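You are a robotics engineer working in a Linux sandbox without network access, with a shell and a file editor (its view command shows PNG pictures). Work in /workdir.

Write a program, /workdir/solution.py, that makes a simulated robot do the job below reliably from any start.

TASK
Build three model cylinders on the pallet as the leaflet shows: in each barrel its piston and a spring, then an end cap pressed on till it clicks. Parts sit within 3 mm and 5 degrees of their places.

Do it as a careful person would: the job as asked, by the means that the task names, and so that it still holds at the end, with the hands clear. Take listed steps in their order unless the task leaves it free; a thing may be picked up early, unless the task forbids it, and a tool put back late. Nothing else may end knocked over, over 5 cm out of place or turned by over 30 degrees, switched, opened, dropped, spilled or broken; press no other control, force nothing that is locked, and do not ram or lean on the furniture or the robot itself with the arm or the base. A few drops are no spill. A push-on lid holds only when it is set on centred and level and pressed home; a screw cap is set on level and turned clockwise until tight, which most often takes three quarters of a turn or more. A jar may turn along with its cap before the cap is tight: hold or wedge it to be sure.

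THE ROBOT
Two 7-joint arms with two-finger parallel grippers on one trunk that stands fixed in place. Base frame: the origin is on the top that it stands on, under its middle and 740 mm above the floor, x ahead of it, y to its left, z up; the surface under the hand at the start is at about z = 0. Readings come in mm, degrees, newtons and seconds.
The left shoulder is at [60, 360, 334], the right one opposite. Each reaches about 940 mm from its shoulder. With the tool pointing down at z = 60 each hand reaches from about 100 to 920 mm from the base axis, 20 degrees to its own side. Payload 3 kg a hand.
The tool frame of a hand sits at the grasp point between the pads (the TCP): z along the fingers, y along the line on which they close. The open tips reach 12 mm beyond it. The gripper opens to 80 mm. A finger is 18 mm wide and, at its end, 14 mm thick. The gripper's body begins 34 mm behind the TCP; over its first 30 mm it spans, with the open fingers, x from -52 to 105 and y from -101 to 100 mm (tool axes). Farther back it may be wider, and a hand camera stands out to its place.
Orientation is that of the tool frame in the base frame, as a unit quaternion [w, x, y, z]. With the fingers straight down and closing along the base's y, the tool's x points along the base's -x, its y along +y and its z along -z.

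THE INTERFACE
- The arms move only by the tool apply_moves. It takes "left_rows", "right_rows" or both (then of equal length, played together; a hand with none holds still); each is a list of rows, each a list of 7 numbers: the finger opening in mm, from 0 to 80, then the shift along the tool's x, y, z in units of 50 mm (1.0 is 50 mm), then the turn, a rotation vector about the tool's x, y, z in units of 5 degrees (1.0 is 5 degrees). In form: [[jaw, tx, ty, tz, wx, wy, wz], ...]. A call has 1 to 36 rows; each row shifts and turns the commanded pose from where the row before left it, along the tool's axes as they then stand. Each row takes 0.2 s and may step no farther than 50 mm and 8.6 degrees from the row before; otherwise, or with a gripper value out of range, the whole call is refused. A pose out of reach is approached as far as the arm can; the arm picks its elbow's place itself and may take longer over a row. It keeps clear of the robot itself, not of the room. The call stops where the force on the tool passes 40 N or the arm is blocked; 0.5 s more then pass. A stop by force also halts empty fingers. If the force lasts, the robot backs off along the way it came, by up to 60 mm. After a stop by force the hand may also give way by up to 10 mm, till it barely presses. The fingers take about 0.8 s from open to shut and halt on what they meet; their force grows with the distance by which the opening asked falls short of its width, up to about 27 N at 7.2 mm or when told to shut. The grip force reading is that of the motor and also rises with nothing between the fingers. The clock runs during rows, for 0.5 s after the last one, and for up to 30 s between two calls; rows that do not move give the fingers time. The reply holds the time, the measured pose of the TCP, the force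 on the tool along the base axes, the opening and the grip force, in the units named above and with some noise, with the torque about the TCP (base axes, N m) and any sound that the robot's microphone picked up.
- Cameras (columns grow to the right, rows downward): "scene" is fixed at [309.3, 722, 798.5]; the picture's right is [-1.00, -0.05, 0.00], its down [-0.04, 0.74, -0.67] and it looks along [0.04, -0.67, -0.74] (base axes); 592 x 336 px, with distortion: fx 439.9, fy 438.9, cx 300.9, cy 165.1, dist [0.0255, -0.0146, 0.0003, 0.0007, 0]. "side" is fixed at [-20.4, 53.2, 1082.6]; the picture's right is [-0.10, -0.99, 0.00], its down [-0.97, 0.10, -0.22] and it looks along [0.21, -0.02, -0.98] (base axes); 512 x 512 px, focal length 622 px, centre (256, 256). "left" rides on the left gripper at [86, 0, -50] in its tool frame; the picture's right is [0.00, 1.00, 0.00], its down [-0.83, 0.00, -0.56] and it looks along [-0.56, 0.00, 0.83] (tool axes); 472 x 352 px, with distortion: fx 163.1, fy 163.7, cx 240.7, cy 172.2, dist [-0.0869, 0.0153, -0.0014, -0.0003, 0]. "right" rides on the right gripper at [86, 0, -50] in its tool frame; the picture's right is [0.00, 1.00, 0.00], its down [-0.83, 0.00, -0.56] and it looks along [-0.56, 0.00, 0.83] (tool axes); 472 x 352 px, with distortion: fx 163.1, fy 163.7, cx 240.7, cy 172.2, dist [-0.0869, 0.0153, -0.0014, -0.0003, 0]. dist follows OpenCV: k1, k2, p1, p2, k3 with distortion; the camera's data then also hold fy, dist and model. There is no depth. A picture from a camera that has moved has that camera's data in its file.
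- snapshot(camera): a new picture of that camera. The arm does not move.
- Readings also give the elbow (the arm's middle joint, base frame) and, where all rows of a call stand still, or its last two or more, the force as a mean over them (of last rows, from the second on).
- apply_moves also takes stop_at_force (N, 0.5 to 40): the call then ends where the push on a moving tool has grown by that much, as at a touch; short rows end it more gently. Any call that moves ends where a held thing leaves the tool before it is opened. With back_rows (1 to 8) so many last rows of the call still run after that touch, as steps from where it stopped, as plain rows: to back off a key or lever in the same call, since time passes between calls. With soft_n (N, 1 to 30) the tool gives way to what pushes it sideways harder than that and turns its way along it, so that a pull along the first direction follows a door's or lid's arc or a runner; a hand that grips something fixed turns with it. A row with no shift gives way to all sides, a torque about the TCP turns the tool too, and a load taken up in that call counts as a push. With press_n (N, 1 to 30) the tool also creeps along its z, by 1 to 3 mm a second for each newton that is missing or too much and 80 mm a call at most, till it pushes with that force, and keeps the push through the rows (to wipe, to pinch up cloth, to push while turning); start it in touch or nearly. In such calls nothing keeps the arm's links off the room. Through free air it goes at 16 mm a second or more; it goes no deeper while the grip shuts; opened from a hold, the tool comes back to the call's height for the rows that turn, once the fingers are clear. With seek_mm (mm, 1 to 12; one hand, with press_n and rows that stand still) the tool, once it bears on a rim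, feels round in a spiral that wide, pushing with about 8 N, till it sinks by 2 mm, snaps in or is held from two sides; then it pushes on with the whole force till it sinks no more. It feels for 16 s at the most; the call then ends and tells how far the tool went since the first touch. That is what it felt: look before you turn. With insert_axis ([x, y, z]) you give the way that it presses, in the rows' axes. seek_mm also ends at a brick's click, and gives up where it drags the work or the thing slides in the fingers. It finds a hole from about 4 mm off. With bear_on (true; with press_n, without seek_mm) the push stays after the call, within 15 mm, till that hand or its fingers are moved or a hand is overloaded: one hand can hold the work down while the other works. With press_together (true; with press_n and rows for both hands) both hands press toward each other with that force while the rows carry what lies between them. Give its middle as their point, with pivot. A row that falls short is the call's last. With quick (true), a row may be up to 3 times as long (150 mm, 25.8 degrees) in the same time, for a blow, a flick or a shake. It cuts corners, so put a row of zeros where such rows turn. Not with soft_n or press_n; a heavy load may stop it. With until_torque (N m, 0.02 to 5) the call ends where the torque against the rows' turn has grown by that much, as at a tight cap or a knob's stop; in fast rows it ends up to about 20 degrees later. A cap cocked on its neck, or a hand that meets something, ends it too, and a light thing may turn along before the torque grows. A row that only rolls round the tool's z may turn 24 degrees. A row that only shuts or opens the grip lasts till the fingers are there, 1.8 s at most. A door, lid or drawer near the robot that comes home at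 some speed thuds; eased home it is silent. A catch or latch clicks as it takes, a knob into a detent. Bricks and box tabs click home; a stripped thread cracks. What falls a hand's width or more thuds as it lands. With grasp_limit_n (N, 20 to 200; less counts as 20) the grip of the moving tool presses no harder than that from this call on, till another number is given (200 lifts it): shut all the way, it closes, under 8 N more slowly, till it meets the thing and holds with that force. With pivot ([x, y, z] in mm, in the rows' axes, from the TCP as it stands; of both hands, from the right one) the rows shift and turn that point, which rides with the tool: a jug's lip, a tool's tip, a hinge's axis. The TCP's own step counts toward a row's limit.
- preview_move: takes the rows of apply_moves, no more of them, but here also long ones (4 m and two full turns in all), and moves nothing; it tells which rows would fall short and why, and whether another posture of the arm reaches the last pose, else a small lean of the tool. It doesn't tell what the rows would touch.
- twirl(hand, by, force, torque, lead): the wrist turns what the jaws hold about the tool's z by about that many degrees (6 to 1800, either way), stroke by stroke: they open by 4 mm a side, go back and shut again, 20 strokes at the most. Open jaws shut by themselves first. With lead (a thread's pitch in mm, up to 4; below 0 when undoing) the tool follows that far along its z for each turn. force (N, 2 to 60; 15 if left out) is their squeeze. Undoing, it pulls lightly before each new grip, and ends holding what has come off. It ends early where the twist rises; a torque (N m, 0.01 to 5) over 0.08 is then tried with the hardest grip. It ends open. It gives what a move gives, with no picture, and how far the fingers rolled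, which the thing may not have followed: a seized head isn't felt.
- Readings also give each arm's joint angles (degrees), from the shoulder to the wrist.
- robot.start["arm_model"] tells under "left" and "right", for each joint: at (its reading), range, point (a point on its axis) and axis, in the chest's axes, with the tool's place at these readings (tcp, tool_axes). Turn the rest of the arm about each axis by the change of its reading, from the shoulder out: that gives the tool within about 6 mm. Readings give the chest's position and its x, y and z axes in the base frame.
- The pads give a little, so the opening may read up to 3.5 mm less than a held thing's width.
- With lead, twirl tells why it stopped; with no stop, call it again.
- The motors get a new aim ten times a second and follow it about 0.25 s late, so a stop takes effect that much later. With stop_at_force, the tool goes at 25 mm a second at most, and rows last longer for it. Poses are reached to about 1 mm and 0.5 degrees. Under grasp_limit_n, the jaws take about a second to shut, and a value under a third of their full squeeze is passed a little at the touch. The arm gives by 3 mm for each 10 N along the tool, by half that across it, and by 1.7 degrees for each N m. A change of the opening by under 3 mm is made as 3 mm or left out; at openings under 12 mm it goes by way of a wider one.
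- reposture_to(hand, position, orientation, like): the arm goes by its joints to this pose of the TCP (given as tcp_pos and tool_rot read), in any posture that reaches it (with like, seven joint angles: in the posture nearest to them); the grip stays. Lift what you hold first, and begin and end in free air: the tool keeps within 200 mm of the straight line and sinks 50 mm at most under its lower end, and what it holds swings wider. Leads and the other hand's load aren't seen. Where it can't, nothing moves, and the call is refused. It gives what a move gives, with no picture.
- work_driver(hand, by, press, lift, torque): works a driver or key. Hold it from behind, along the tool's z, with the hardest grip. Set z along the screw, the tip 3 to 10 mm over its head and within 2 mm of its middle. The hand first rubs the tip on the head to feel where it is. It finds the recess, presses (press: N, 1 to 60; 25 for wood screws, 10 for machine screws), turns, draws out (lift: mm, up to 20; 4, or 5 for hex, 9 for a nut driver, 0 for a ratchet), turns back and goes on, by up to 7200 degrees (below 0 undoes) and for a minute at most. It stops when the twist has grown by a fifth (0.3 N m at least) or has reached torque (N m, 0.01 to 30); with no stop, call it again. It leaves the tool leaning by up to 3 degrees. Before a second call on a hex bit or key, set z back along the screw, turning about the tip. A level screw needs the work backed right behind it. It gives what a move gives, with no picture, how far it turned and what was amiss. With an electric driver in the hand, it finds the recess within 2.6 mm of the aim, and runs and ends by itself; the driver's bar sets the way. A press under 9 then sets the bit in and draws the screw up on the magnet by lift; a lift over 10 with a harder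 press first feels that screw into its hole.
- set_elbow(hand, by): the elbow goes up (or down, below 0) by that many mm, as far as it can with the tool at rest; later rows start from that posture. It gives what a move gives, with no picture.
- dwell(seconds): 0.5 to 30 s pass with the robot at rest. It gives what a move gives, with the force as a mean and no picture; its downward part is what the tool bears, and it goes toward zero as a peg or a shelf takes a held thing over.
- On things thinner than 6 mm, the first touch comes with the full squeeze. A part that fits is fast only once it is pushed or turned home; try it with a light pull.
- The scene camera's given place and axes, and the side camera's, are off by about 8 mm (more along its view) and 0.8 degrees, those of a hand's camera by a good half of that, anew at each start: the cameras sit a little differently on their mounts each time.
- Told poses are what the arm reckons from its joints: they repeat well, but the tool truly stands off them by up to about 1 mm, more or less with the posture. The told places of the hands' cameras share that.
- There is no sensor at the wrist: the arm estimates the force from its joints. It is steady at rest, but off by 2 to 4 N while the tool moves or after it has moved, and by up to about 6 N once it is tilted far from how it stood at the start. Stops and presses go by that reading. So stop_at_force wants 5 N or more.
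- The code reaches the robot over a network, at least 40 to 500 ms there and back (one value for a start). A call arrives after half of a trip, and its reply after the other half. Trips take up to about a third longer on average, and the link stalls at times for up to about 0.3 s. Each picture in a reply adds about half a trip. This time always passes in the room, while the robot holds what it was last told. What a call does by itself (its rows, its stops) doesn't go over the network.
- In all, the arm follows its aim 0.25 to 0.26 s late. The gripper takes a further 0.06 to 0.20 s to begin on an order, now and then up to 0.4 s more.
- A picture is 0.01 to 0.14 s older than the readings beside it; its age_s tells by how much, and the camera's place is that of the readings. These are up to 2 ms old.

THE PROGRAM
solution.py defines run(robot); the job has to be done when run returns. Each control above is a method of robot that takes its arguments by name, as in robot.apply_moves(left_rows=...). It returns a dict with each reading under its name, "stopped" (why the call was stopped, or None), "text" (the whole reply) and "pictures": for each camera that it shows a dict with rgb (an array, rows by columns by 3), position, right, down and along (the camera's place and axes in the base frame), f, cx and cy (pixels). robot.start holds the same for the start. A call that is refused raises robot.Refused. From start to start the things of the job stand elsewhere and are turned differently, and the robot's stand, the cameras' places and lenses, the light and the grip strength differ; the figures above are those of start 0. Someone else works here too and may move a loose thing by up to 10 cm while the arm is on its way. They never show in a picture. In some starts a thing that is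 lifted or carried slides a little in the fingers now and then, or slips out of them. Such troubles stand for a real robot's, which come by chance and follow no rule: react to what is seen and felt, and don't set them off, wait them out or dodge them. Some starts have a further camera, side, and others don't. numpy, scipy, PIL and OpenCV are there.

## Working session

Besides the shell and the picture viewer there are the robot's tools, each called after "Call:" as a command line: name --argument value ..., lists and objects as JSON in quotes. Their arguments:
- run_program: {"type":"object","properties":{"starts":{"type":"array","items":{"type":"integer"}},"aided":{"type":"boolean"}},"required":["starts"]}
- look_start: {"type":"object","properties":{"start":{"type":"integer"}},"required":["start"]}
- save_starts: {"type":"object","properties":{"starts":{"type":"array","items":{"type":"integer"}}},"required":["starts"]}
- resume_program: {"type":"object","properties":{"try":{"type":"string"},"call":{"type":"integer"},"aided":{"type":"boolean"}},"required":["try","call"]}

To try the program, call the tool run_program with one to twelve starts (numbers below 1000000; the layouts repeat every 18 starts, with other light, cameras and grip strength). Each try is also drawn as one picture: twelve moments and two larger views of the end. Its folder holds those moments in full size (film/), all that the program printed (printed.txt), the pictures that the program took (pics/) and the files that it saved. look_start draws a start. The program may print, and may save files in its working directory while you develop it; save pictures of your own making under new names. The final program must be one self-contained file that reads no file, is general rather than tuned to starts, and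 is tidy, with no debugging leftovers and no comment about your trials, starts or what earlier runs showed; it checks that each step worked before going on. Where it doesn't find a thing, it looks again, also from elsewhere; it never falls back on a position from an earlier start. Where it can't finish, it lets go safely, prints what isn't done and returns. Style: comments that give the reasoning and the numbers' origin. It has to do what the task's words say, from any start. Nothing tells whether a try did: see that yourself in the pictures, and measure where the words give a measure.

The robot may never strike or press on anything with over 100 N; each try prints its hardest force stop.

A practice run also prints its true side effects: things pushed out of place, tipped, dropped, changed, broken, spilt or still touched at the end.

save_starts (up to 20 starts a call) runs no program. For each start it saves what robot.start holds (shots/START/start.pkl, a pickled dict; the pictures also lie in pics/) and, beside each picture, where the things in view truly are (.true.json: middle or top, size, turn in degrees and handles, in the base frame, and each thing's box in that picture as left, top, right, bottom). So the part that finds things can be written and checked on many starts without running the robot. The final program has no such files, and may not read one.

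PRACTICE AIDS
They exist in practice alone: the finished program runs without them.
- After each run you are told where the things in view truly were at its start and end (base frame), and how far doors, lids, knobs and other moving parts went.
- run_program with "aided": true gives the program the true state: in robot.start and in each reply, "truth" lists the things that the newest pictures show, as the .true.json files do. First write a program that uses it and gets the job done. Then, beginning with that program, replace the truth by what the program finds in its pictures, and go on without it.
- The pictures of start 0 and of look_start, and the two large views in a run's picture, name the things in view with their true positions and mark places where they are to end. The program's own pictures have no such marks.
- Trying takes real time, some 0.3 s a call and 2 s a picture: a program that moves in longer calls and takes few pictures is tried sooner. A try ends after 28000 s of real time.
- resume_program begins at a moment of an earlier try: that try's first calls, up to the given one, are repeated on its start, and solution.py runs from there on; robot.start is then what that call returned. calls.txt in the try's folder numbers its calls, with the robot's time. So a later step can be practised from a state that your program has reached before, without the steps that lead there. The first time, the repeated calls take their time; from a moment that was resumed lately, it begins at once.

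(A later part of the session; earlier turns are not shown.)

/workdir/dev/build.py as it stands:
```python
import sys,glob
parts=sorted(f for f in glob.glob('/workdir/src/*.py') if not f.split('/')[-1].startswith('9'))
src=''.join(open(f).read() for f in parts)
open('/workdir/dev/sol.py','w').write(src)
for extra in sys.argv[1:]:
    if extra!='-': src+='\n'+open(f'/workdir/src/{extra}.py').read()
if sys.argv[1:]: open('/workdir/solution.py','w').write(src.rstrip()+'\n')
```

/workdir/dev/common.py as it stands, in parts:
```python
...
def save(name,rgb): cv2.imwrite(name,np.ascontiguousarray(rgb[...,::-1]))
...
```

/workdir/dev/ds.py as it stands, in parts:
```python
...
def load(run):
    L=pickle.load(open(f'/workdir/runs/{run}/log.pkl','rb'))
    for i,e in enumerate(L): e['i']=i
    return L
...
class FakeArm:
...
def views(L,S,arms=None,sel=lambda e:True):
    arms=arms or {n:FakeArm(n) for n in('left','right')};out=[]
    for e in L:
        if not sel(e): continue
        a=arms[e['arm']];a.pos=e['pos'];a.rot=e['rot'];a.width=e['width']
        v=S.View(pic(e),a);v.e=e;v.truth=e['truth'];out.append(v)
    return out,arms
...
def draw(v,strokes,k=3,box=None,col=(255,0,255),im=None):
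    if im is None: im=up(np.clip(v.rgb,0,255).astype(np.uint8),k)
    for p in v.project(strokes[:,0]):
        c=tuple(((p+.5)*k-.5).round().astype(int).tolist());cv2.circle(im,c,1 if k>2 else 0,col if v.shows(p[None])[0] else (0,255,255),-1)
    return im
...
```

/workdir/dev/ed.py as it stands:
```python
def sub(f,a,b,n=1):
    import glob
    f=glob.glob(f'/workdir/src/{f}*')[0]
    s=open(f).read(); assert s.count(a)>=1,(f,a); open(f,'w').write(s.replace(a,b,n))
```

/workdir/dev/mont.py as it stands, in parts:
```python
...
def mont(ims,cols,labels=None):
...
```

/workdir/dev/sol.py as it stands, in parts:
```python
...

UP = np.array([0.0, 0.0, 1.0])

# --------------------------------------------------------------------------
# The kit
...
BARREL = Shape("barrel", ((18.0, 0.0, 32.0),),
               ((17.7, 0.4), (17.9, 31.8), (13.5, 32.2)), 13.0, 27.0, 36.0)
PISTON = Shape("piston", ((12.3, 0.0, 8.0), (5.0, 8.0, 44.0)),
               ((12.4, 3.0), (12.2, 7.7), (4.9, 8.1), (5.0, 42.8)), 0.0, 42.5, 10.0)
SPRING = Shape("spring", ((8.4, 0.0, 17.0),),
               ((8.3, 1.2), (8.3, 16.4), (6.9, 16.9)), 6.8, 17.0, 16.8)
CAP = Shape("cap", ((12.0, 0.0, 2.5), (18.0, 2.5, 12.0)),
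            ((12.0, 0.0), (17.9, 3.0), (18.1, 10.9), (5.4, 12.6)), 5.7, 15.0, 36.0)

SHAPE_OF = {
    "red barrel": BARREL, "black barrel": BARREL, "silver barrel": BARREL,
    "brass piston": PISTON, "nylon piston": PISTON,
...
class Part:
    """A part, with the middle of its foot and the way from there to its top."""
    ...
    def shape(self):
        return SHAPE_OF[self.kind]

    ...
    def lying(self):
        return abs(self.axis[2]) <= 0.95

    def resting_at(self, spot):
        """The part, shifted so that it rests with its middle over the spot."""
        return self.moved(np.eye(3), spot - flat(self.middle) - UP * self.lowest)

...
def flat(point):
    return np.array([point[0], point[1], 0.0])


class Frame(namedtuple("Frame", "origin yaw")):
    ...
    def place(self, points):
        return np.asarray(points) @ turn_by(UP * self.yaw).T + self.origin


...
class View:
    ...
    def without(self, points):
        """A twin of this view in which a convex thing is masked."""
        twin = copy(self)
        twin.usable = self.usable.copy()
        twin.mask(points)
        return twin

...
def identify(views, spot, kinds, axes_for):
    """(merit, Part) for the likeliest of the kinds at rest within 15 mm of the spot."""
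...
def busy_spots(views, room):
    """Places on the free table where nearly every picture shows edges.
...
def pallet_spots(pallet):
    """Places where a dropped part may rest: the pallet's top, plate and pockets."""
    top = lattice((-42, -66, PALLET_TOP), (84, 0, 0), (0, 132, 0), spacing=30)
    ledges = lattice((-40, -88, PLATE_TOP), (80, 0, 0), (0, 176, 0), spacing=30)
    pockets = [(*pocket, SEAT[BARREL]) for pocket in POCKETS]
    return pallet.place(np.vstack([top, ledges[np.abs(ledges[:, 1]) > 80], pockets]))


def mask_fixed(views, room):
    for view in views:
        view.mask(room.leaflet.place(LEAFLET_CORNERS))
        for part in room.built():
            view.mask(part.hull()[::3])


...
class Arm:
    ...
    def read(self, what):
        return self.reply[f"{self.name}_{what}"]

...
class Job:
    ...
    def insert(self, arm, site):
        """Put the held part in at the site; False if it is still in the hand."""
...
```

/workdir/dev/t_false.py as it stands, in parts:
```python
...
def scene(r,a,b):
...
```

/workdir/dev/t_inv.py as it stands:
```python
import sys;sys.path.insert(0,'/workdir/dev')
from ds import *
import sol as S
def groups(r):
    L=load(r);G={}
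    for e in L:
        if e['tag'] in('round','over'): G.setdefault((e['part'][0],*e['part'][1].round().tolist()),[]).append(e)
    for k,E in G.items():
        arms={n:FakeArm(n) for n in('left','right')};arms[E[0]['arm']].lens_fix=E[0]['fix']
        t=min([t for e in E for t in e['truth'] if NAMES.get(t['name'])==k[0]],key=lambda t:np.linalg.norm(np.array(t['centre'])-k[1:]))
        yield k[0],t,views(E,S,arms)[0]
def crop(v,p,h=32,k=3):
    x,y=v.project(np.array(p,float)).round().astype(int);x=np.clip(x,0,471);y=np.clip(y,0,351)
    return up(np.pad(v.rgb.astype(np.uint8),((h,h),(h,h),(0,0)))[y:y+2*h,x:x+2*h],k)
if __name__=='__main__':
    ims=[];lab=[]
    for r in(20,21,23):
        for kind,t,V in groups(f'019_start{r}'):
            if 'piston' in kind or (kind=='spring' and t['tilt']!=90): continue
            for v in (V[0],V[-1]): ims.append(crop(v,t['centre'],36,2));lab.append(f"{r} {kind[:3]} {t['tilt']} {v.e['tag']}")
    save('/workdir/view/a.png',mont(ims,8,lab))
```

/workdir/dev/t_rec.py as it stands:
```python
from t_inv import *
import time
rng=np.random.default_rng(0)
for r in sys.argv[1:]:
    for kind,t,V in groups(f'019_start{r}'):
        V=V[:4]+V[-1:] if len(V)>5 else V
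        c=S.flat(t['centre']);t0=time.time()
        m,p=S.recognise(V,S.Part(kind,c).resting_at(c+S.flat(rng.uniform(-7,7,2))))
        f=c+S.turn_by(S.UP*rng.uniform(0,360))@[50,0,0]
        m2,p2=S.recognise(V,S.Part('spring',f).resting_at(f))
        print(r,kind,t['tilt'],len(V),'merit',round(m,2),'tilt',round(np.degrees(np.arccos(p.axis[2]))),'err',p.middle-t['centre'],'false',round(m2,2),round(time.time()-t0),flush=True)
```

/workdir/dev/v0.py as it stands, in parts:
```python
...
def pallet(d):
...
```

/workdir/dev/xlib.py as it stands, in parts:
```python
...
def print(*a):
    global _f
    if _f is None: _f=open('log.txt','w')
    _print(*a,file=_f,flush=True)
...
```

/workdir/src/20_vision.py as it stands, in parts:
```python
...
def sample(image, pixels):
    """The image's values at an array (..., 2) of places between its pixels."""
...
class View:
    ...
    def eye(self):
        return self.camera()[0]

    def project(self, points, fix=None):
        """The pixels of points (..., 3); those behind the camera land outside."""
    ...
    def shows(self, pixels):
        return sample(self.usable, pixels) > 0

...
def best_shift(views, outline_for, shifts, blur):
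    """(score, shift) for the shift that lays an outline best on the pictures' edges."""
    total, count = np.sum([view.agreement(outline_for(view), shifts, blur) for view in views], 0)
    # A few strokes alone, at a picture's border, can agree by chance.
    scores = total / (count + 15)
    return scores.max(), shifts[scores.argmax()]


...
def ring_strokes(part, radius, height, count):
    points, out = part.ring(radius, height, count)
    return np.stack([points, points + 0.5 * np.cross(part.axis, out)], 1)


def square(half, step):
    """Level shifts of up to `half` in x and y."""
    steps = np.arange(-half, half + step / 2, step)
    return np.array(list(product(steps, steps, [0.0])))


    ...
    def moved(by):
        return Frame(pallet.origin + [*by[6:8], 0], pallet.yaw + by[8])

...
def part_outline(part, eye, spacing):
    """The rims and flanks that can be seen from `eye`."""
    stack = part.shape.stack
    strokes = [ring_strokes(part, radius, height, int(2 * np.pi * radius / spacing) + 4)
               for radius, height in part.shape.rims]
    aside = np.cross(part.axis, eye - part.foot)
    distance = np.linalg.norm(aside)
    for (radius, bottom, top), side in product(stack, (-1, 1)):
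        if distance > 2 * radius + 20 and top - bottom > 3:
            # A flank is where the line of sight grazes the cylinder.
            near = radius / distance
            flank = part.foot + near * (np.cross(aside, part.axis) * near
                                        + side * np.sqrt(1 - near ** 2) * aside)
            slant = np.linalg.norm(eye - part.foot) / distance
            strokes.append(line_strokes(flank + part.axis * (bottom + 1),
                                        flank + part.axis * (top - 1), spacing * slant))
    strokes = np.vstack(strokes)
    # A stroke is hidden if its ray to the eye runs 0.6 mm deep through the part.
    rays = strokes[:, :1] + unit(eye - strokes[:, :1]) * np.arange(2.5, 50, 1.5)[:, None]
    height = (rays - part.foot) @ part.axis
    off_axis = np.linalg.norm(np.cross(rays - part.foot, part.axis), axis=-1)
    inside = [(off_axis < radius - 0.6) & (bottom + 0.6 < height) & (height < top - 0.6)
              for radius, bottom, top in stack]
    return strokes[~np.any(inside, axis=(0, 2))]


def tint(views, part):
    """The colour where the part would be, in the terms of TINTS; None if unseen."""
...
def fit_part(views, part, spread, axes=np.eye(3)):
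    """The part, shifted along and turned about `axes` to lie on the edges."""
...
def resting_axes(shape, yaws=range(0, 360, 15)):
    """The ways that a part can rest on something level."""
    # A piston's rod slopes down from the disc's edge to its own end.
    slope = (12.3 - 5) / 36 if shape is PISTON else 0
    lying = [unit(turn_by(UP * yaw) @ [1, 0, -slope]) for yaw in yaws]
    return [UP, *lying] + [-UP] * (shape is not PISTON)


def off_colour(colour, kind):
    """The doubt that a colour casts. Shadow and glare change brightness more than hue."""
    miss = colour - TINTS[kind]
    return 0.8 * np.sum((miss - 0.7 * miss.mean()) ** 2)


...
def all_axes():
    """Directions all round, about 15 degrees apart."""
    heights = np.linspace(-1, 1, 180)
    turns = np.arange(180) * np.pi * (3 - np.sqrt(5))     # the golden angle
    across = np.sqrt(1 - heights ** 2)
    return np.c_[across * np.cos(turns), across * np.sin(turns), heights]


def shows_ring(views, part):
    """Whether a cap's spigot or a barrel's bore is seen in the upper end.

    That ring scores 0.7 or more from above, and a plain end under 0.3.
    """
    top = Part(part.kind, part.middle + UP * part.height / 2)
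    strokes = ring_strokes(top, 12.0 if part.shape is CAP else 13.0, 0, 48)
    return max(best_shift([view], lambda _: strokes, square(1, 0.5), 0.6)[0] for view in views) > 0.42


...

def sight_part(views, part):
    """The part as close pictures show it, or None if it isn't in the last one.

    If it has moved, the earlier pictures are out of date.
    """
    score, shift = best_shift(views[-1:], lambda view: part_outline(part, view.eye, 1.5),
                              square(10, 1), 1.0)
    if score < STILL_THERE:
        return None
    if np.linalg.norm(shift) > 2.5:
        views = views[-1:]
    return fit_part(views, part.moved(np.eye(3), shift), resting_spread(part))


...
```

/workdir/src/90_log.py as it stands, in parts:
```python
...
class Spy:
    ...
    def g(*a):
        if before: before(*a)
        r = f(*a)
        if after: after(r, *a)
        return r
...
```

View /workdir/view/a.png

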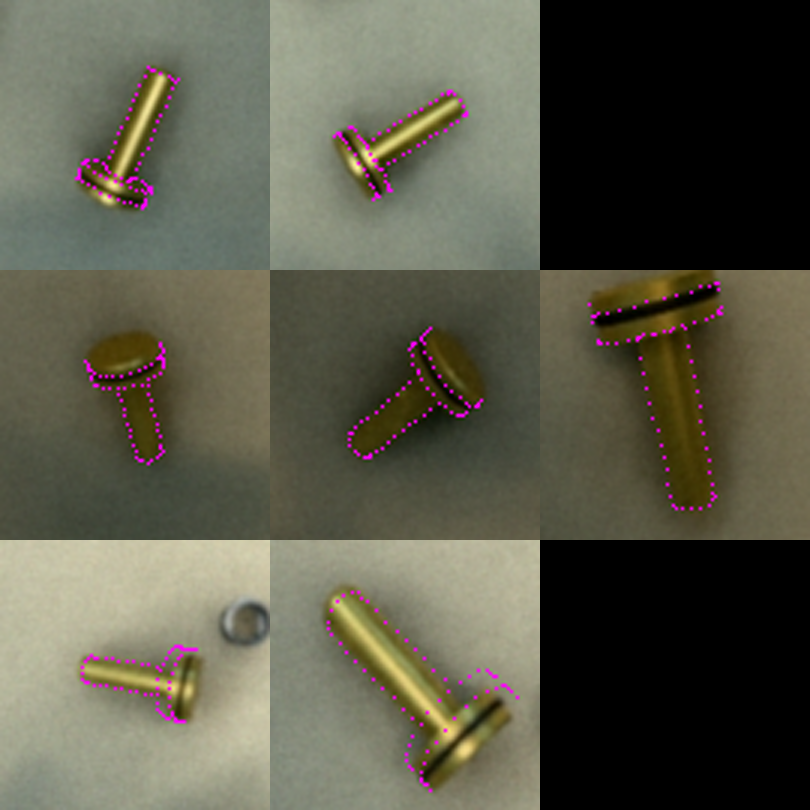

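```bash
cd /workdir && python3 - <<'EOF'
import sys;sys.path.insert(0,'/workdir/dev')
from ed import sub
s=open('src/20_vision.py').read()
a=s.index('def shows_ring(');b=s.index('def sight_part(')
s=s[:a]+'''def tones_round(view, middle, radii):
    """Log brightness on level circles, as an array (radius, direction)."""
    pixels = view.project(middle + np.multiply.outer(radii, COMPASS))
    return np.log(sample(view.smooth, pixels).mean(-1) + 10)[:, view.shows(pixels).all(0)]


def is_inverted(views, part):
    """Whether a barrel shows no bore, or a cap its spigot, 10 to 15 mm off the axis.

    Across that band a cap's tone varies by 0.03 on top and 0.11 underneath,
    a barrel's by over 0.4 on top and by under 0.13 underneath.
    """
    top = part.middle + UP * part.height / 2
    tones = np.hstack([tones_round(view, top, np.arange(10.5, 15.1, 0.5)) for view in views])
    relief = np.median(np.ptp(tones, axis=0))
    return relief > 0.06 if part.shape is CAP else relief < 0.27 and part.shape is BARREL


def recognise(views, guess):
    """(merit, Part) for what close pictures show near the guess, in any attitude."""
    def rated(part):
        colour = tint(views, part)
        score, _ = best_shift(views, lambda view: part_outline(part, view.eye, 1.5), square(0, 1), 0.8)
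        return (0.0 if colour is None else score - off_colour(colour, part.kind)), part

    def best_among(axes, rises, spread_for):
        spot = flat(guess.middle) + UP * guess.lowest
        shifts = np.vstack([square(12, 2) + UP * rise for rise in rises])
        tried = []
        for axis in axes:
            part = Part(guess.kind, spot, axis).resting_at(spot)
            score, shift = best_shift(views, lambda view: part_outline(part, view.eye, 4), shifts, 2.0)
            tried.append((score, part.moved(np.eye(3), shift)))
        tried.sort(key=first, reverse=True)
        return max((rated(fit_part(views, part, spread_for(part))) for _, part in tried[:8]), key=first)

    merit, part = best_among(resting_axes(guess.shape), [0], resting_spread)
    # It may lean on something, or lie on the plate's edge. With so much more
    # freedom the fit has to be clearly better.
    free_merit, free = best_among(all_axes(), (0, 7, 14), lambda _: [3, 3, 3, 10, 10, 10])
    if free_merit > merit + 0.15:
        merit, part = free_merit, free
    if merit > 0 and not part.lying and part.standing == is_inverted(views, part):
        part = Part(part.kind, part.foot + part.axis * part.height, -part.axis)
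    return merit, part


'''+s[b:]
open('src/20_vision.py','w').write(s)
sub('20','''    strokes = [ring_strokes(part, radius, height, int(2 * np.pi * radius / spacing) + 4)
               for radius, height in part.shape.rims]''','''    strokes = [ring_strokes(part, radius, height, int(2 * np.pi * radius / spacing) + 4)
               for radius, height in part.shape.rims + SIDE_RIMS.get(part.shape, ()) * part.lying]''')
sub('00','''
SHAPE_OF = {''','''# Further rims that show only on a lying part: the piston's foot, the spring's coils.
SIDE_RIMS = {PISTON: ((12.2, 0.2),), SPRING: ((8.3, 5.0), (8.3, 8.5), (8.3, 12.0))}

SHAPE_OF = {''')
sub('00','''UP = np.array([0.0, 0.0, 1.0])
''','''UP = np.array([0.0, 0.0, 1.0])
COMPASS = np.array([(np.cos(turn), np.sin(turn), 0) for turn in np.arange(32) * np.pi / 16])
''')
sub('00','''        return abs(self.axis[2]) <= 0.95''','''        return bool(abs(self.axis[2]) <= 0.95)''')
EOF
python3 dev/build.py; cd dev;  (python3 t_rec.py 20 23 > /tmp/f1 & python3 t_rec.py 21 > /tmp/f2; wait); cat /tmp/f1 /tmp/f2 | grep -vE "(barrel|cap|spring) 0 .*tilt 0 "
```

```text
20 nylon piston 0 1 merit 1.08 tilt 0 err [ 0.06 -0.28 -0.01] false 0.67 2
20 silver barrel 180 3 merit 0.99 tilt 180 err [-0.17 -0.54 -0.02] false 0.35 6
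20 brass piston 102 5 merit 0.52 tilt 101 err [-0.28 -1.19  0.26] false 0.17 11
20 cap 180 5 merit 1.05 tilt 180 err [-0.69 -0.6  -0.17] false 0.01 11
20 brass piston 102 3 merit 0.38 tilt 101 err [0.68 0.65 0.28] false -0.01 7
20 spring 180 3 merit 0.86 tilt 0 err [ 0.78 -0.38 -0.51] false -0.05 6
23 nylon piston 102 1 merit 0.63 tilt 101 err [-0.72 -1.4   0.27] false 0.37 2
23 cap 180 5 merit 1.32 tilt 180 err [-0.1   0.44 -0.07] false 0.04 13
23 black barrel 90 5 merit 0.99 tilt 90 err [-0.36 -1.24 -0.1 ] false 0.04 10
23 brass piston 102 3 merit 0.38 tilt 115 err [-0.73 -2.04  0.97] false -0.06 7
23 spring 180 3 merit 0.62 tilt 0 err [-2.67 -2.31 -0.51] false -0.06 6
23 cap 180 3 merit 1.07 tilt 180 err [-1.1  -0.99 -0.08] false -0.03 6
21 spring 90 3 merit 0.64 tilt 0 err [-1.14 -0.87  0.5 ] false -0.05 7
21 nylon piston 0 2 merit 1.33 tilt 0 err [-0.58 -0.9   0.01] false 0.44 4
21 spring 180 5 merit 0.93 tilt 0 err [-0.31  0.25 -0.52] false -0.05 10
21 brass piston 102 5 merit 0.58 tilt 101 err [-0.28 -0.86  0.23] false -0.05 11
21 red barrel 90 5 merit 1.01 tilt 90 err [ 0.6   1.67 -0.11] false 0.4 11
21 brass piston 102 5 merit 0.67 tilt 101 err [0.45 0.23 0.25] false 0.02 12
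21 silver barrel 180 5 merit 1.12 tilt 180 err [-0.71  0.39 -0.07] false 0.26 10
```

```bash
cd /workdir/dev && cat > /tmp/t.py <<'EOF'
import sys;sys.path.insert(0,'/workdir/dev')
from t_inv import *
ims=[]
for r in(20,21,23):
  for kind,t,V in groups(f'019_start{r}'):
    if kind=='spring':
        c=S.flat(t['centre']);res=[]
        for ax in S.resting_axes(S.SPRING)[:13]:
            p=S.Part(kind,c,ax).resting_at(c);sc,sh=S.best_shift(V,lambda v:S.part_outline(p,v.eye,1.5),S.square(3,1),0.8);res.append((round(sc,2),p.moved(np.eye(3),sh)))
        # mean grain direction inside
        co=[]
        for v in V:
            px=v.project(np.array(t['centre'])+S.square(4,1));g=S.sample(v.grain,px);co.append(np.linalg.norm(g.mean(0)))
        print(r,t['tilt'],[float(x[0]) for x in res],np.array(co))
        if t['tilt']==90:
            b=max(res[1:],key=S.first)[1]
            for p in(res[0][1],b): ims+=[crop(type('o',(),dict(project=v.project,rgb=draw(v,S.part_outline(p,v.eye,2),1)))(),p.middle,25,5) for v in V]
save('/workdir/view/a.png',mont(ims,3))
EOF
python3 /tmp/t.py
```

```text
20 180 [0.86, 0.28, 0.24, 0.18, 0.16, 0.12, 0.09, 0.14, 0.13, 0.12, 0.16, 0.21, 0.27] [0.52 0.49 0.05]
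20 0 [0.89, 0.18, 0.15, 0.15, 0.17, 0.18, 0.18, 0.16, 0.17, 0.17, 0.17, 0.17, 0.18] [0.44 0.56 0.18 0.1  0.32 0.53 0.18]
20 0 [0.84, 0.23, 0.29, 0.33, 0.31, 0.24, 0.21, 0.18, 0.15, 0.15, 0.2, 0.18, 0.2] [0.67 0.53 0.4  0.56 0.56]
21 90 [0.56, 0.21, 0.13, 0.1, 0.08, 0.1, 0.1, 0.26, 0.16, 0.1, 0.08, 0.11, 0.17] [0.02 0.28 0.46]
21 180 [0.93, 0.2, 0.18, 0.18, 0.17, 0.17, 0.18, 0.19, 0.2, 0.23, 0.22, 0.21, 0.23] [0.61 0.34 0.22 0.02 0.41 0.3  0.09]
21 0 [0.85, 0.18, 0.17, 0.2, 0.19, 0.17, 0.18, 0.16, 0.15, 0.16, 0.18, 0.16, 0.2] [0.58 0.28 0.41 0.57 0.02]
23 0 [0.95, 0.16, 0.22, 0.26, 0.28, 0.26, 0.25, 0.27, 0.28, 0.26, 0.2, 0.18, 0.16] [0.25 0.7  0.12]
23 0 [0.83, 0.13, 0.12, 0.14, 0.15, 0.18, 0.17, 0.16, 0.16, 0.19, 0.22, 0.18, 0.15] [0.29 0.42 0.43 0.34 0.8  0.08]
23 180 [0.65, 0.1, 0.09, 0.12, 0.14, 0.14, 0.14, 0.17, 0.09, 0.06, 0.04, 0.05, 0.06] [0.27 0.4  0.01]
```

View /workdir/view/a.png

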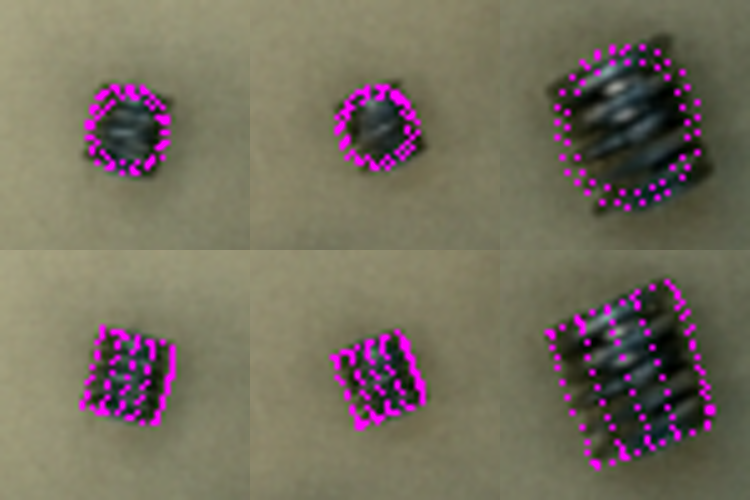

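```bash
cd /workdir/dev && cat > /tmp/t.py <<'EOF'
import sys;sys.path.insert(0,'/workdir/dev')
from t_inv import *
for r in(20,21,23):
  for kind,t,V in groups(f'019_start{r}'):
    if kind=='spring':
        c=S.flat(t['centre']);p=S.sight_part(V,S.Part(kind,c).resting_at(c)) or S.Part(kind,c).resting_at(c);o=[];d=[]
        for v in V:
            tn=S.tones_round(v,p.middle,np.array([1,2.5,7.7,20.]));m=np.median(tn,1);o.append((m[:2].mean()-m[2])/(m[3]-m[2]))
            # direction in which the tone changes most, inside
            g=S.square(4,0.5);im=np.log(S.sample(v.rgb,v.project(p.middle+6*S.UP+g)).mean(1)+10).reshape(17,17);gx,gy=np.gradient(im)
            d.append(((gx*gx-gy*gy).mean(),2*(gx*gy).mean(),(gx*gx+gy*gy).mean()))
        d=np.array(d);print(r,t['tilt'],np.array(o),V[-1].e['tag'],(np.degrees(np.arctan2(d[:,1],d[:,0]))/2).round(),np.hypot(d[:,0],d[:,1])/d[:,2],t['yaw'])
EOF
python3 /tmp/t.py
```

```text
20 180 [-1.03 -0.83 -1.74] over [ 61. -58.  39.] [0.31 0.37 0.49] 108.0
20 0 [-0.81 -0.84 -0.61 -1.32 -1.59 -0.61 -0.5 ] over [ 20.  56. -85.  47. -32. -27.  55.] [0.3  0.2  0.15 0.6  0.6  0.7  0.43] 32.0
20 0 [-1.25 -2.02 -0.67 -1.12 -1.12] over [ 37.  61.  -3. -22.  42.] [0.59 0.55 0.47 0.52 0.34] -68.0
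21 90 [ 0.11 -0.03 -0.01] over [11. 14.  9.] [0.27 0.41 0.62] -88.0
21 180 [-0.73 -1.31 -2.52 -1.73 -1.69 -1.02 -3.16] over [ 14.  50.  47. -48. -50. -15.  60.] [0.58 0.48 0.65 0.45 0.56 0.2  0.36] -49.0
21 0 [-0.69 -0.93 -0.47 -0.77 -1.69] over [ 10. -67.  42.  28. -22.] [0.43 0.46 0.49 0.46 0.26] -120.0
23 0 [-1.09 -1.77 -0.85] round [ 55. -71.  -5.] [0.68 0.53 0.34] -138.0
23 0 [-2.04 -0.16 -0.41 -0.96 -1.58 -1.81] over [ 32. -27. -46. -47.  52.   5.] [0.16 0.42 0.62 0.42 0.8  0.24] 33.0
23 180 [-6.53 -2.49 -1.42] over [ 64.  48. -44.] [0.27 0.49 0.17] -128.0
```

```bash
cd /workdir && python3 - <<'EOF'
import sys;sys.path.insert(0,'/workdir/dev')
from ed import sub
sub('00','''# Further rims that show only on a lying part: the piston's foot, the spring's coils.
SIDE_RIMS = {PISTON: ((12.2, 0.2),), SPRING: ((8.3, 5.0), (8.3, 8.5), (8.3, 12.0))}
''','''# The rim of a piston's foot is lost in shadow unless the piston lies.
PISTON_FOOT = (12.2, 0.2)
''')
sub('20','''    strokes = [ring_strokes(part, radius, height, int(2 * np.pi * radius / spacing) + 4)
               for radius, height in part.shape.rims + SIDE_RIMS.get(part.shape, ()) * part.lying]''','''    rims = part.shape.rims + (PISTON_FOOT,) * (part.shape is PISTON and part.lying)
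    strokes = [ring_strokes(part, radius, height, int(2 * np.pi * radius / spacing) + 4)
               for radius, height in rims]''')
sub('20','''def recognise(views, guess):
    """(merit, Part) for what close pictures show near the guess, in any attitude."""''','''def spring_axis(views, middle):
    """The way that a spring points, which its outline hardly tells.

    Standing, it shows a bright coil round a dark bore. Lying, it is striped.
    """
    tones = np.hstack([tones_round(view, middle, [2.0, 7.7]) for view in views])
    if np.median(tones[1] - tones[0]) > 0.15:
        return UP
    patch = (middle + 6 * UP + square(4, 0.5)).reshape(17, 17, 3)
    slopes = np.hstack([np.reshape(np.gradient(sample(view.rgb, view.project(patch)).sum(2)), (2, -1))
                        for view in views])
    return flat(np.linalg.eigh(slopes @ slopes.T)[1][:, 1])


def recognise(views, guess, may_lean):
    """(merit, Part) for what close pictures show near the guess."""''')
sub('20','''    # It may lean on something, or lie on the plate's edge. With so much more
    # freedom the fit has to be clearly better.
    free_merit, free = best_among(all_axes(), (0, 7, 14), lambda _: [3, 3, 3, 10, 10, 10])
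    if free_merit > merit + 0.15:
        merit, part = free_merit, free
    if merit > 0 and not part.lying and part.standing == is_inverted(views, part):
        part = Part(part.kind, part.foot + part.axis * part.height, -part.axis)
    return merit, part
''','''    if may_lean:
        # With so much more freedom, the fit has to be clearly better.
        free_merit, free = best_among(all_axes(), (0, 7, 14), lambda _: [3, 3, 3, 10, 10, 10])
        if free_merit > merit + 0.15:
            merit, part = free_merit, free
    if merit > 0 and part.shape is SPRING:
        axis = spring_axis(views, part.middle)
        part = Part(part.kind, part.middle - axis * part.height / 2, axis)
    elif merit > 0 and not part.lying and part.standing == is_inverted(views, part):
        part = Part(part.kind, part.foot + part.axis * part.height, -part.axis)
    return merit, part
''')
EOF
python3 dev/build.py; cd dev; cat > t_rec2.py <<'EOF'
from t_inv import *
from t_false import scene
import time
if sys.argv[1]=='true':
  for r in(20,21,23):
    for kind,t,V in groups(f'019_start{r}'):
        if kind=='spring' or t['tilt'] in(90,102):
            c=S.flat(t['centre']);m,p=S.recognise(V[:4]+V[4:][-1:],S.Part(kind,c).resting_at(c+S.flat([4,-3])),False)
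            tn=np.hstack([S.tones_round(v,p.middle,[2,7.7]) for v in V])
            sc=[round(float(S.best_shift([v],lambda v:S.part_outline(p,v.eye,1.5),S.square(2,1),1.0)[0]),2) for v in V]
            print(r,kind,t['tilt'],round(m,2),p.axis,'err',p.middle-t['centre'],'ring',round(np.median(tn[1]-tn[0]),2),sc,flush=True)
else:
  rng=np.random.default_rng(1)
  for r in('017_start18','017_start19','017_start24','019_start20','019_start23'):
    _,room,P=scene(r,20,35);L=load(r);E=[e for e in L if e['tag']=='calibrate'][:4]
    arms={n:FakeArm(n) for n in('left','right')};arms[E[0]['arm']].lens_fix=[e for e in L if e['arm']==E[0]['arm']][-1]['fix'];V=views(E,S,arms)[0]
    sp=S.pallet_spots(room.pallet);out=[]
    for kind in('black barrel','silver barrel','nylon piston','spring'):
        ms=[S.recognise(V,S.Part(kind,s).resting_at(s),True)[0] for s in sp[rng.choice(len(sp),3,replace=False)]]
        out.append((kind,np.round(ms,2)))
    print(r,out,flush=True)
EOF
(python3 t_rec2.py true > /tmp/f1 & timeout 550 python3 t_rec2.py false > /tmp/f2; wait); cat /tmp/f1 /tmp/f2
```

```text
20 brass piston 102 0.51 [-0.28 -0.94 -0.2 ] err [-0.28 -1.19  0.26] ring -0.34 [0.37, 0.64, 0.38, 0.34, 0.34, 0.31, 0.59]
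20 brass piston 102 0.38 [-0.86  0.47 -0.2 ] err [0.68 0.65 0.28] ring -0.37 [0.31, 0.4, 0.34]
20 spring 180 0.86 [0. 0. 1.] err [ 0.77 -0.39 -0.51] ring 0.52 [0.68, 0.74, 0.8]
20 spring 0 0.9 [0. 0. 1.] err [ 0.5   0.59 -0.51] ring 0.56 [0.69, 0.77, 0.95, 0.97, 0.71, 0.72, 0.72]
20 spring 0 0.84 [0. 0. 1.] err [ 0.14 -0.1  -0.5 ] ring 0.68 [0.72, 0.74, 0.65, 0.66, 0.81]
21 spring 90 0.75 [-0.99 -0.14  0.  ] err [-0.35 -1.05  0.39] ring -0.05 [0.61, 0.52, 0.33]
21 spring 180 0.93 [0. 0. 1.] err [-0.3   0.25 -0.51] ring 0.72 [0.93, 0.81, 0.75, 0.85, 0.73, 0.74, 0.75]
21 brass piston 102 0.47 [ 0.84 -0.51 -0.2 ] err [ 0.05 -0.01  0.24] ring -0.04 [0.66, 0.34, 0.45, 0.47, 0.62, 0.7, 0.49]
21 red barrel 90 1.01 [-0.99 -0.17  0.  ] err [ 0.58  1.68 -0.11] ring -0.07 [0.95, 0.94, 0.96, 0.88, 0.87]
21 brass piston 102 0.66 [ 0.91  0.35 -0.2 ] err [0.42 0.17 0.25] ring 0.0 [0.72, 0.56, 0.6, 0.71, 0.61]
21 spring 0 0.85 [0. 0. 1.] err [-0.32  0.62 -0.5 ] ring 0.54 [0.66, 0.7, 0.79, 0.68, 0.81]
23 nylon piston 102 0.68 [-0.56 -0.81 -0.2 ] err [0.2  0.03 0.26] ring -0.58 [0.64]
23 spring 0 0.93 [0. 0. 1.] err [-0.17  0.66 -0.51] ring 0.86 [0.78, 0.78, 0.98]
23 spring 0 0.8 [0. 0. 1.] err [ 0.76 -0.87 -0.51] ring 0.52 [0.49, 0.74, 0.8, 0.74, 0.74, 0.76]
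23 black barrel 90 0.97 [ 0.77 -0.64  0.  ] err [-0.1  -0.92 -0.08] ring -0.29 [0.86, 0.9, 0.8, 0.87, 0.78, 0.88]
23 brass piston 102 0.24 [-0.49 -0.85 -0.2 ] err [-0.46  1.    0.28] ring -0.08 [0.3, 0.25, 0.35]
23 spring 180 0.61 [0. 0. 1.] err [-0.59 -0.47 -0.51] ring 0.73 [0.65, 0.59, 0.6]
017_start18 [('black barrel', array([0.15, 0.19, 0.07])), ('silver barrel', array([0.58, 0.66, 0.36])), ('nylon piston', array([0.1 , 0.57, 0.34])), ('spring', array([0.48, 0.53, 0.12]))]
017_start19 [('black barrel', array([0.08, 0.06, 0.33])), ('silver barrel', array([0.38, 0.68, 0.23])), ('nylon piston', array([0.3 , 0.53, 0.26])), ('spring', array([0.27, 0.24, 0.43]))]
017_start24 [('black barrel', array([ 0.38, -0.19,  0.08])), ('silver barrel', array([0.39, 0.37, 0.77])), ('nylon piston', array([0.29, 0.42, 0.5 ])), ('spring', array([0.49, 0.45, 0.21]))]
019_start20 [('black barrel', array([-0.09,  0.28,  0.13])), ('silver barrel', array([0.5 , 0.18, 0.51])), ('nylon piston', array([0.28, 0.25, 0.47])), ('spring', array([0.39, 0.39, 0.46]))]
019_start23 [('black barrel', array([ 0.14, -0.11, -0.08])), ('silver barrel', array([0.72, 0.4 , 0.46])), ('nylon piston', array([0.24, 0.33, 0.21])), ('spring', array([0.44, 0.51, 0.2 ]))]
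```

```bash
cd /workdir/dev && cat > t_far.py <<'EOF'
from t_inv import *
from t_false import scene
import time
for r in sys.argv[1:]:
    L=load(f'019_start{r}');idx=[e['i'] for e in L if e['tag']=='sweep1']
    V,room,P=scene(f'019_start{r}',idx[0],idx[-1]);S.mask_fixed(V,room)
    on=[v.without(room.pallet.place(S.PALLET_CORNERS)) for v in V];spots=S.busy_spots(on,room)
    for p in P:
        t=p.t;c=S.flat(t['centre'])
        if t['tilt']==0: continue
        near=[s for s in spots if np.linalg.norm(s-c)<25]
        m1,p1=max([S.identify(on,s,list(S.SHAPE_OF),lambda _:[S.UP]) for s in near],key=S.first,default=(0,None))
        m2,p2=max([S.identify(on,s,[p.kind],S.resting_axes) for s in near],key=S.first,default=(0,None))
        print(r,p.kind,t['tilt'],c[:2],len(near),'standing',round(m1,2),p1 and p1.kind,'any',round(m2,2),p2 and (p2.axis.round(1),round(np.linalg.norm(S.flat(p2.middle)-c),1)),flush=True)
EOF
(python3 t_far.py 20 23 > /tmp/f1 & python3 t_far.py 21 > /tmp/f2; wait); cat /tmp/f1 /tmp/f2 | sed 's/np.float64//; s/array//'
```

```text
20 brass piston 102 [ 513. -413.] 1 standing 0.11 silver barrel any 0.52 (([-0.8,  0.5, -0.2]), (2.2))
20 spring 180 [ 418. -165.] 1 standing 0.83 spring any 0.9 (([-0., -0., -1.]), (1.0))
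20 silver barrel 180 [515. 651.] 1 standing 0.38 silver barrel any 0.47 (([0.3, 1. , 0. ]), (6.1))
20 brass piston 102 [371. 136.] 2 standing 0.25 brass piston any 0.6 (([-0.3, -0.9, -0.2]), (1.0))
20 cap 180 [537. 423.] 2 standing 0.92 cap any 0.92 (([0., 0., 1.]), (2.8))
23 red barrel 180 [ 584. -195.] 1 standing 0.27 brass piston any 0.55 (([-0., -1.,  0.]), (4.2))
23 black barrel 90 [420. 313.] 2 standing 0.63 black barrel any 0.83 (([ 0.7, -0.7,  0. ]), (0.0))
23 nylon piston 102 [ 578. -282.] 1 standing 0.07 spring any 0.34 (([-0.5, -0.8, -0.2]), (2.0))
23 brass piston 102 [349. 423.] 2 standing 0.16 spring any 0.3 (([-0.5, -0.8, -0.2]), (2.0))
23 spring 180 [121. -48.] 1 standing 0.77 spring any 0.82 (([-0., -0., -1.]), (0.0))
23 cap 180 [ 443. -466.] 1 standing 1.09 cap any 1.09 (([0., 0., 1.]), (1.0))
23 cap 180 [512. 416.] 1 standing 0.86 cap any 0.92 (([-0., -0., -1.]), (2.0))
21 red barrel 90 [162. -19.] 1 standing 0.56 red barrel any 0.8 (([1. , 0.3, 0. ]), (2.2))
21 brass piston 102 [532. 453.] 2 standing 0.42 brass piston any 0.62 (([ 0.9,  0.3, -0.2]), (0.0))
21 spring 90 [ 320. -503.] 1 standing 0.52 spring any 0.6 (([-0., -0., -1.]), (1.0))
21 spring 180 [ 469. -369.] 1 standing 0.91 spring any 0.96 (([-0., -0., -1.]), (0.0))
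21 silver barrel 180 [409. 248.] 1 standing 0.77 silver barrel any 0.88 (([-0., -0., -1.]), (2.2))
21 brass piston 102 [ 481. -262.] 1 standing 0.14 silver barrel any 0.58 (([ 0.8, -0.5, -0.2]), (1.4))
```

```bash
cd /workdir/dev && cat t_top3.py
```

```text
from ds import *
import sol as S,time,collections,glob,os
R=collections.defaultdict(list)
def ridge(v,part,rs,q,ch):
    sh=S.square(2,.5)[:,None]
    t=[np.log(S.sample(v.rgb,v.project(part.ring(r,16.4,24)[0]+sh))+10)@ch for r in rs]
    return np.percentile(t[1]-np.maximum(t[0],t[2]),q,axis=1).max()
def disc(v,part):
    sh=S.square(1.5,.5)[:,None]
    t=[np.log(S.sample(v.rgb,v.project(part.ring(r,43,24)[0]+sh))+10) for r in (4,6.2)]
    return np.median(np.linalg.norm(t[0]-t[1],axis=2),axis=1).max()
D=[]
for r in RUNS+[os.path.basename(p) for p in sorted(glob.glob('/workdir/runs/017*'))]:
    if r=='012_start6': continue
    L=load(r)
    if r in RUNS: L,arms=prepared(S,r)
    else: arms={n:FakeArm(n) for n in('left','right')}
    for e in L:
        if not(e['tag'][-3:]=='841' or e['tag']=='shows'): continue
        v=views([e],S,arms)[0][0]
        if r not in RUNS: v.arm.lens_fix=e['fix']
        T=[p for p in true_parts(S,e['truth']) if np.linalg.norm((p.foot-v.eye)[:2])<10 and p.foot[2]>40]
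        B=[p for p in T if p.shape is S.BARREL]
        if not B: continue
        b=S.sight_part([v],B[0]) or B[0];c=S.flat(b.foot)
        if e['site']: n=len(e['site'][1])
        elif e['part']: n=sum(S.SEAT[s]<=S.SEAT[S.SHAPE_OF[e['part'][0]]] for s in S.SEAT)
        if n in(2,3):
            p=S.Part('spring',c+59*S.UP)
            R['spring '+('present' if n==3 else 'absent')].append([ridge(v,p,rs,q,np.array(ch)) for rs in((6.2,7.6,9.2),(6.5,7.7,9)) for q in(50,70) for ch in((0,0,1),)])
        if n in(1,2):
            p=S.Part('brass piston',c+51*S.UP)
            R['piston '+('present' if n==2 else 'absent')].append([disc(v,p)])
for k,a in sorted(R.items()):
    a=np.array(a);print(k,len(a),np.percentile(a,[0,10,50,90,100],axis=0).T.round(2).tolist())
```

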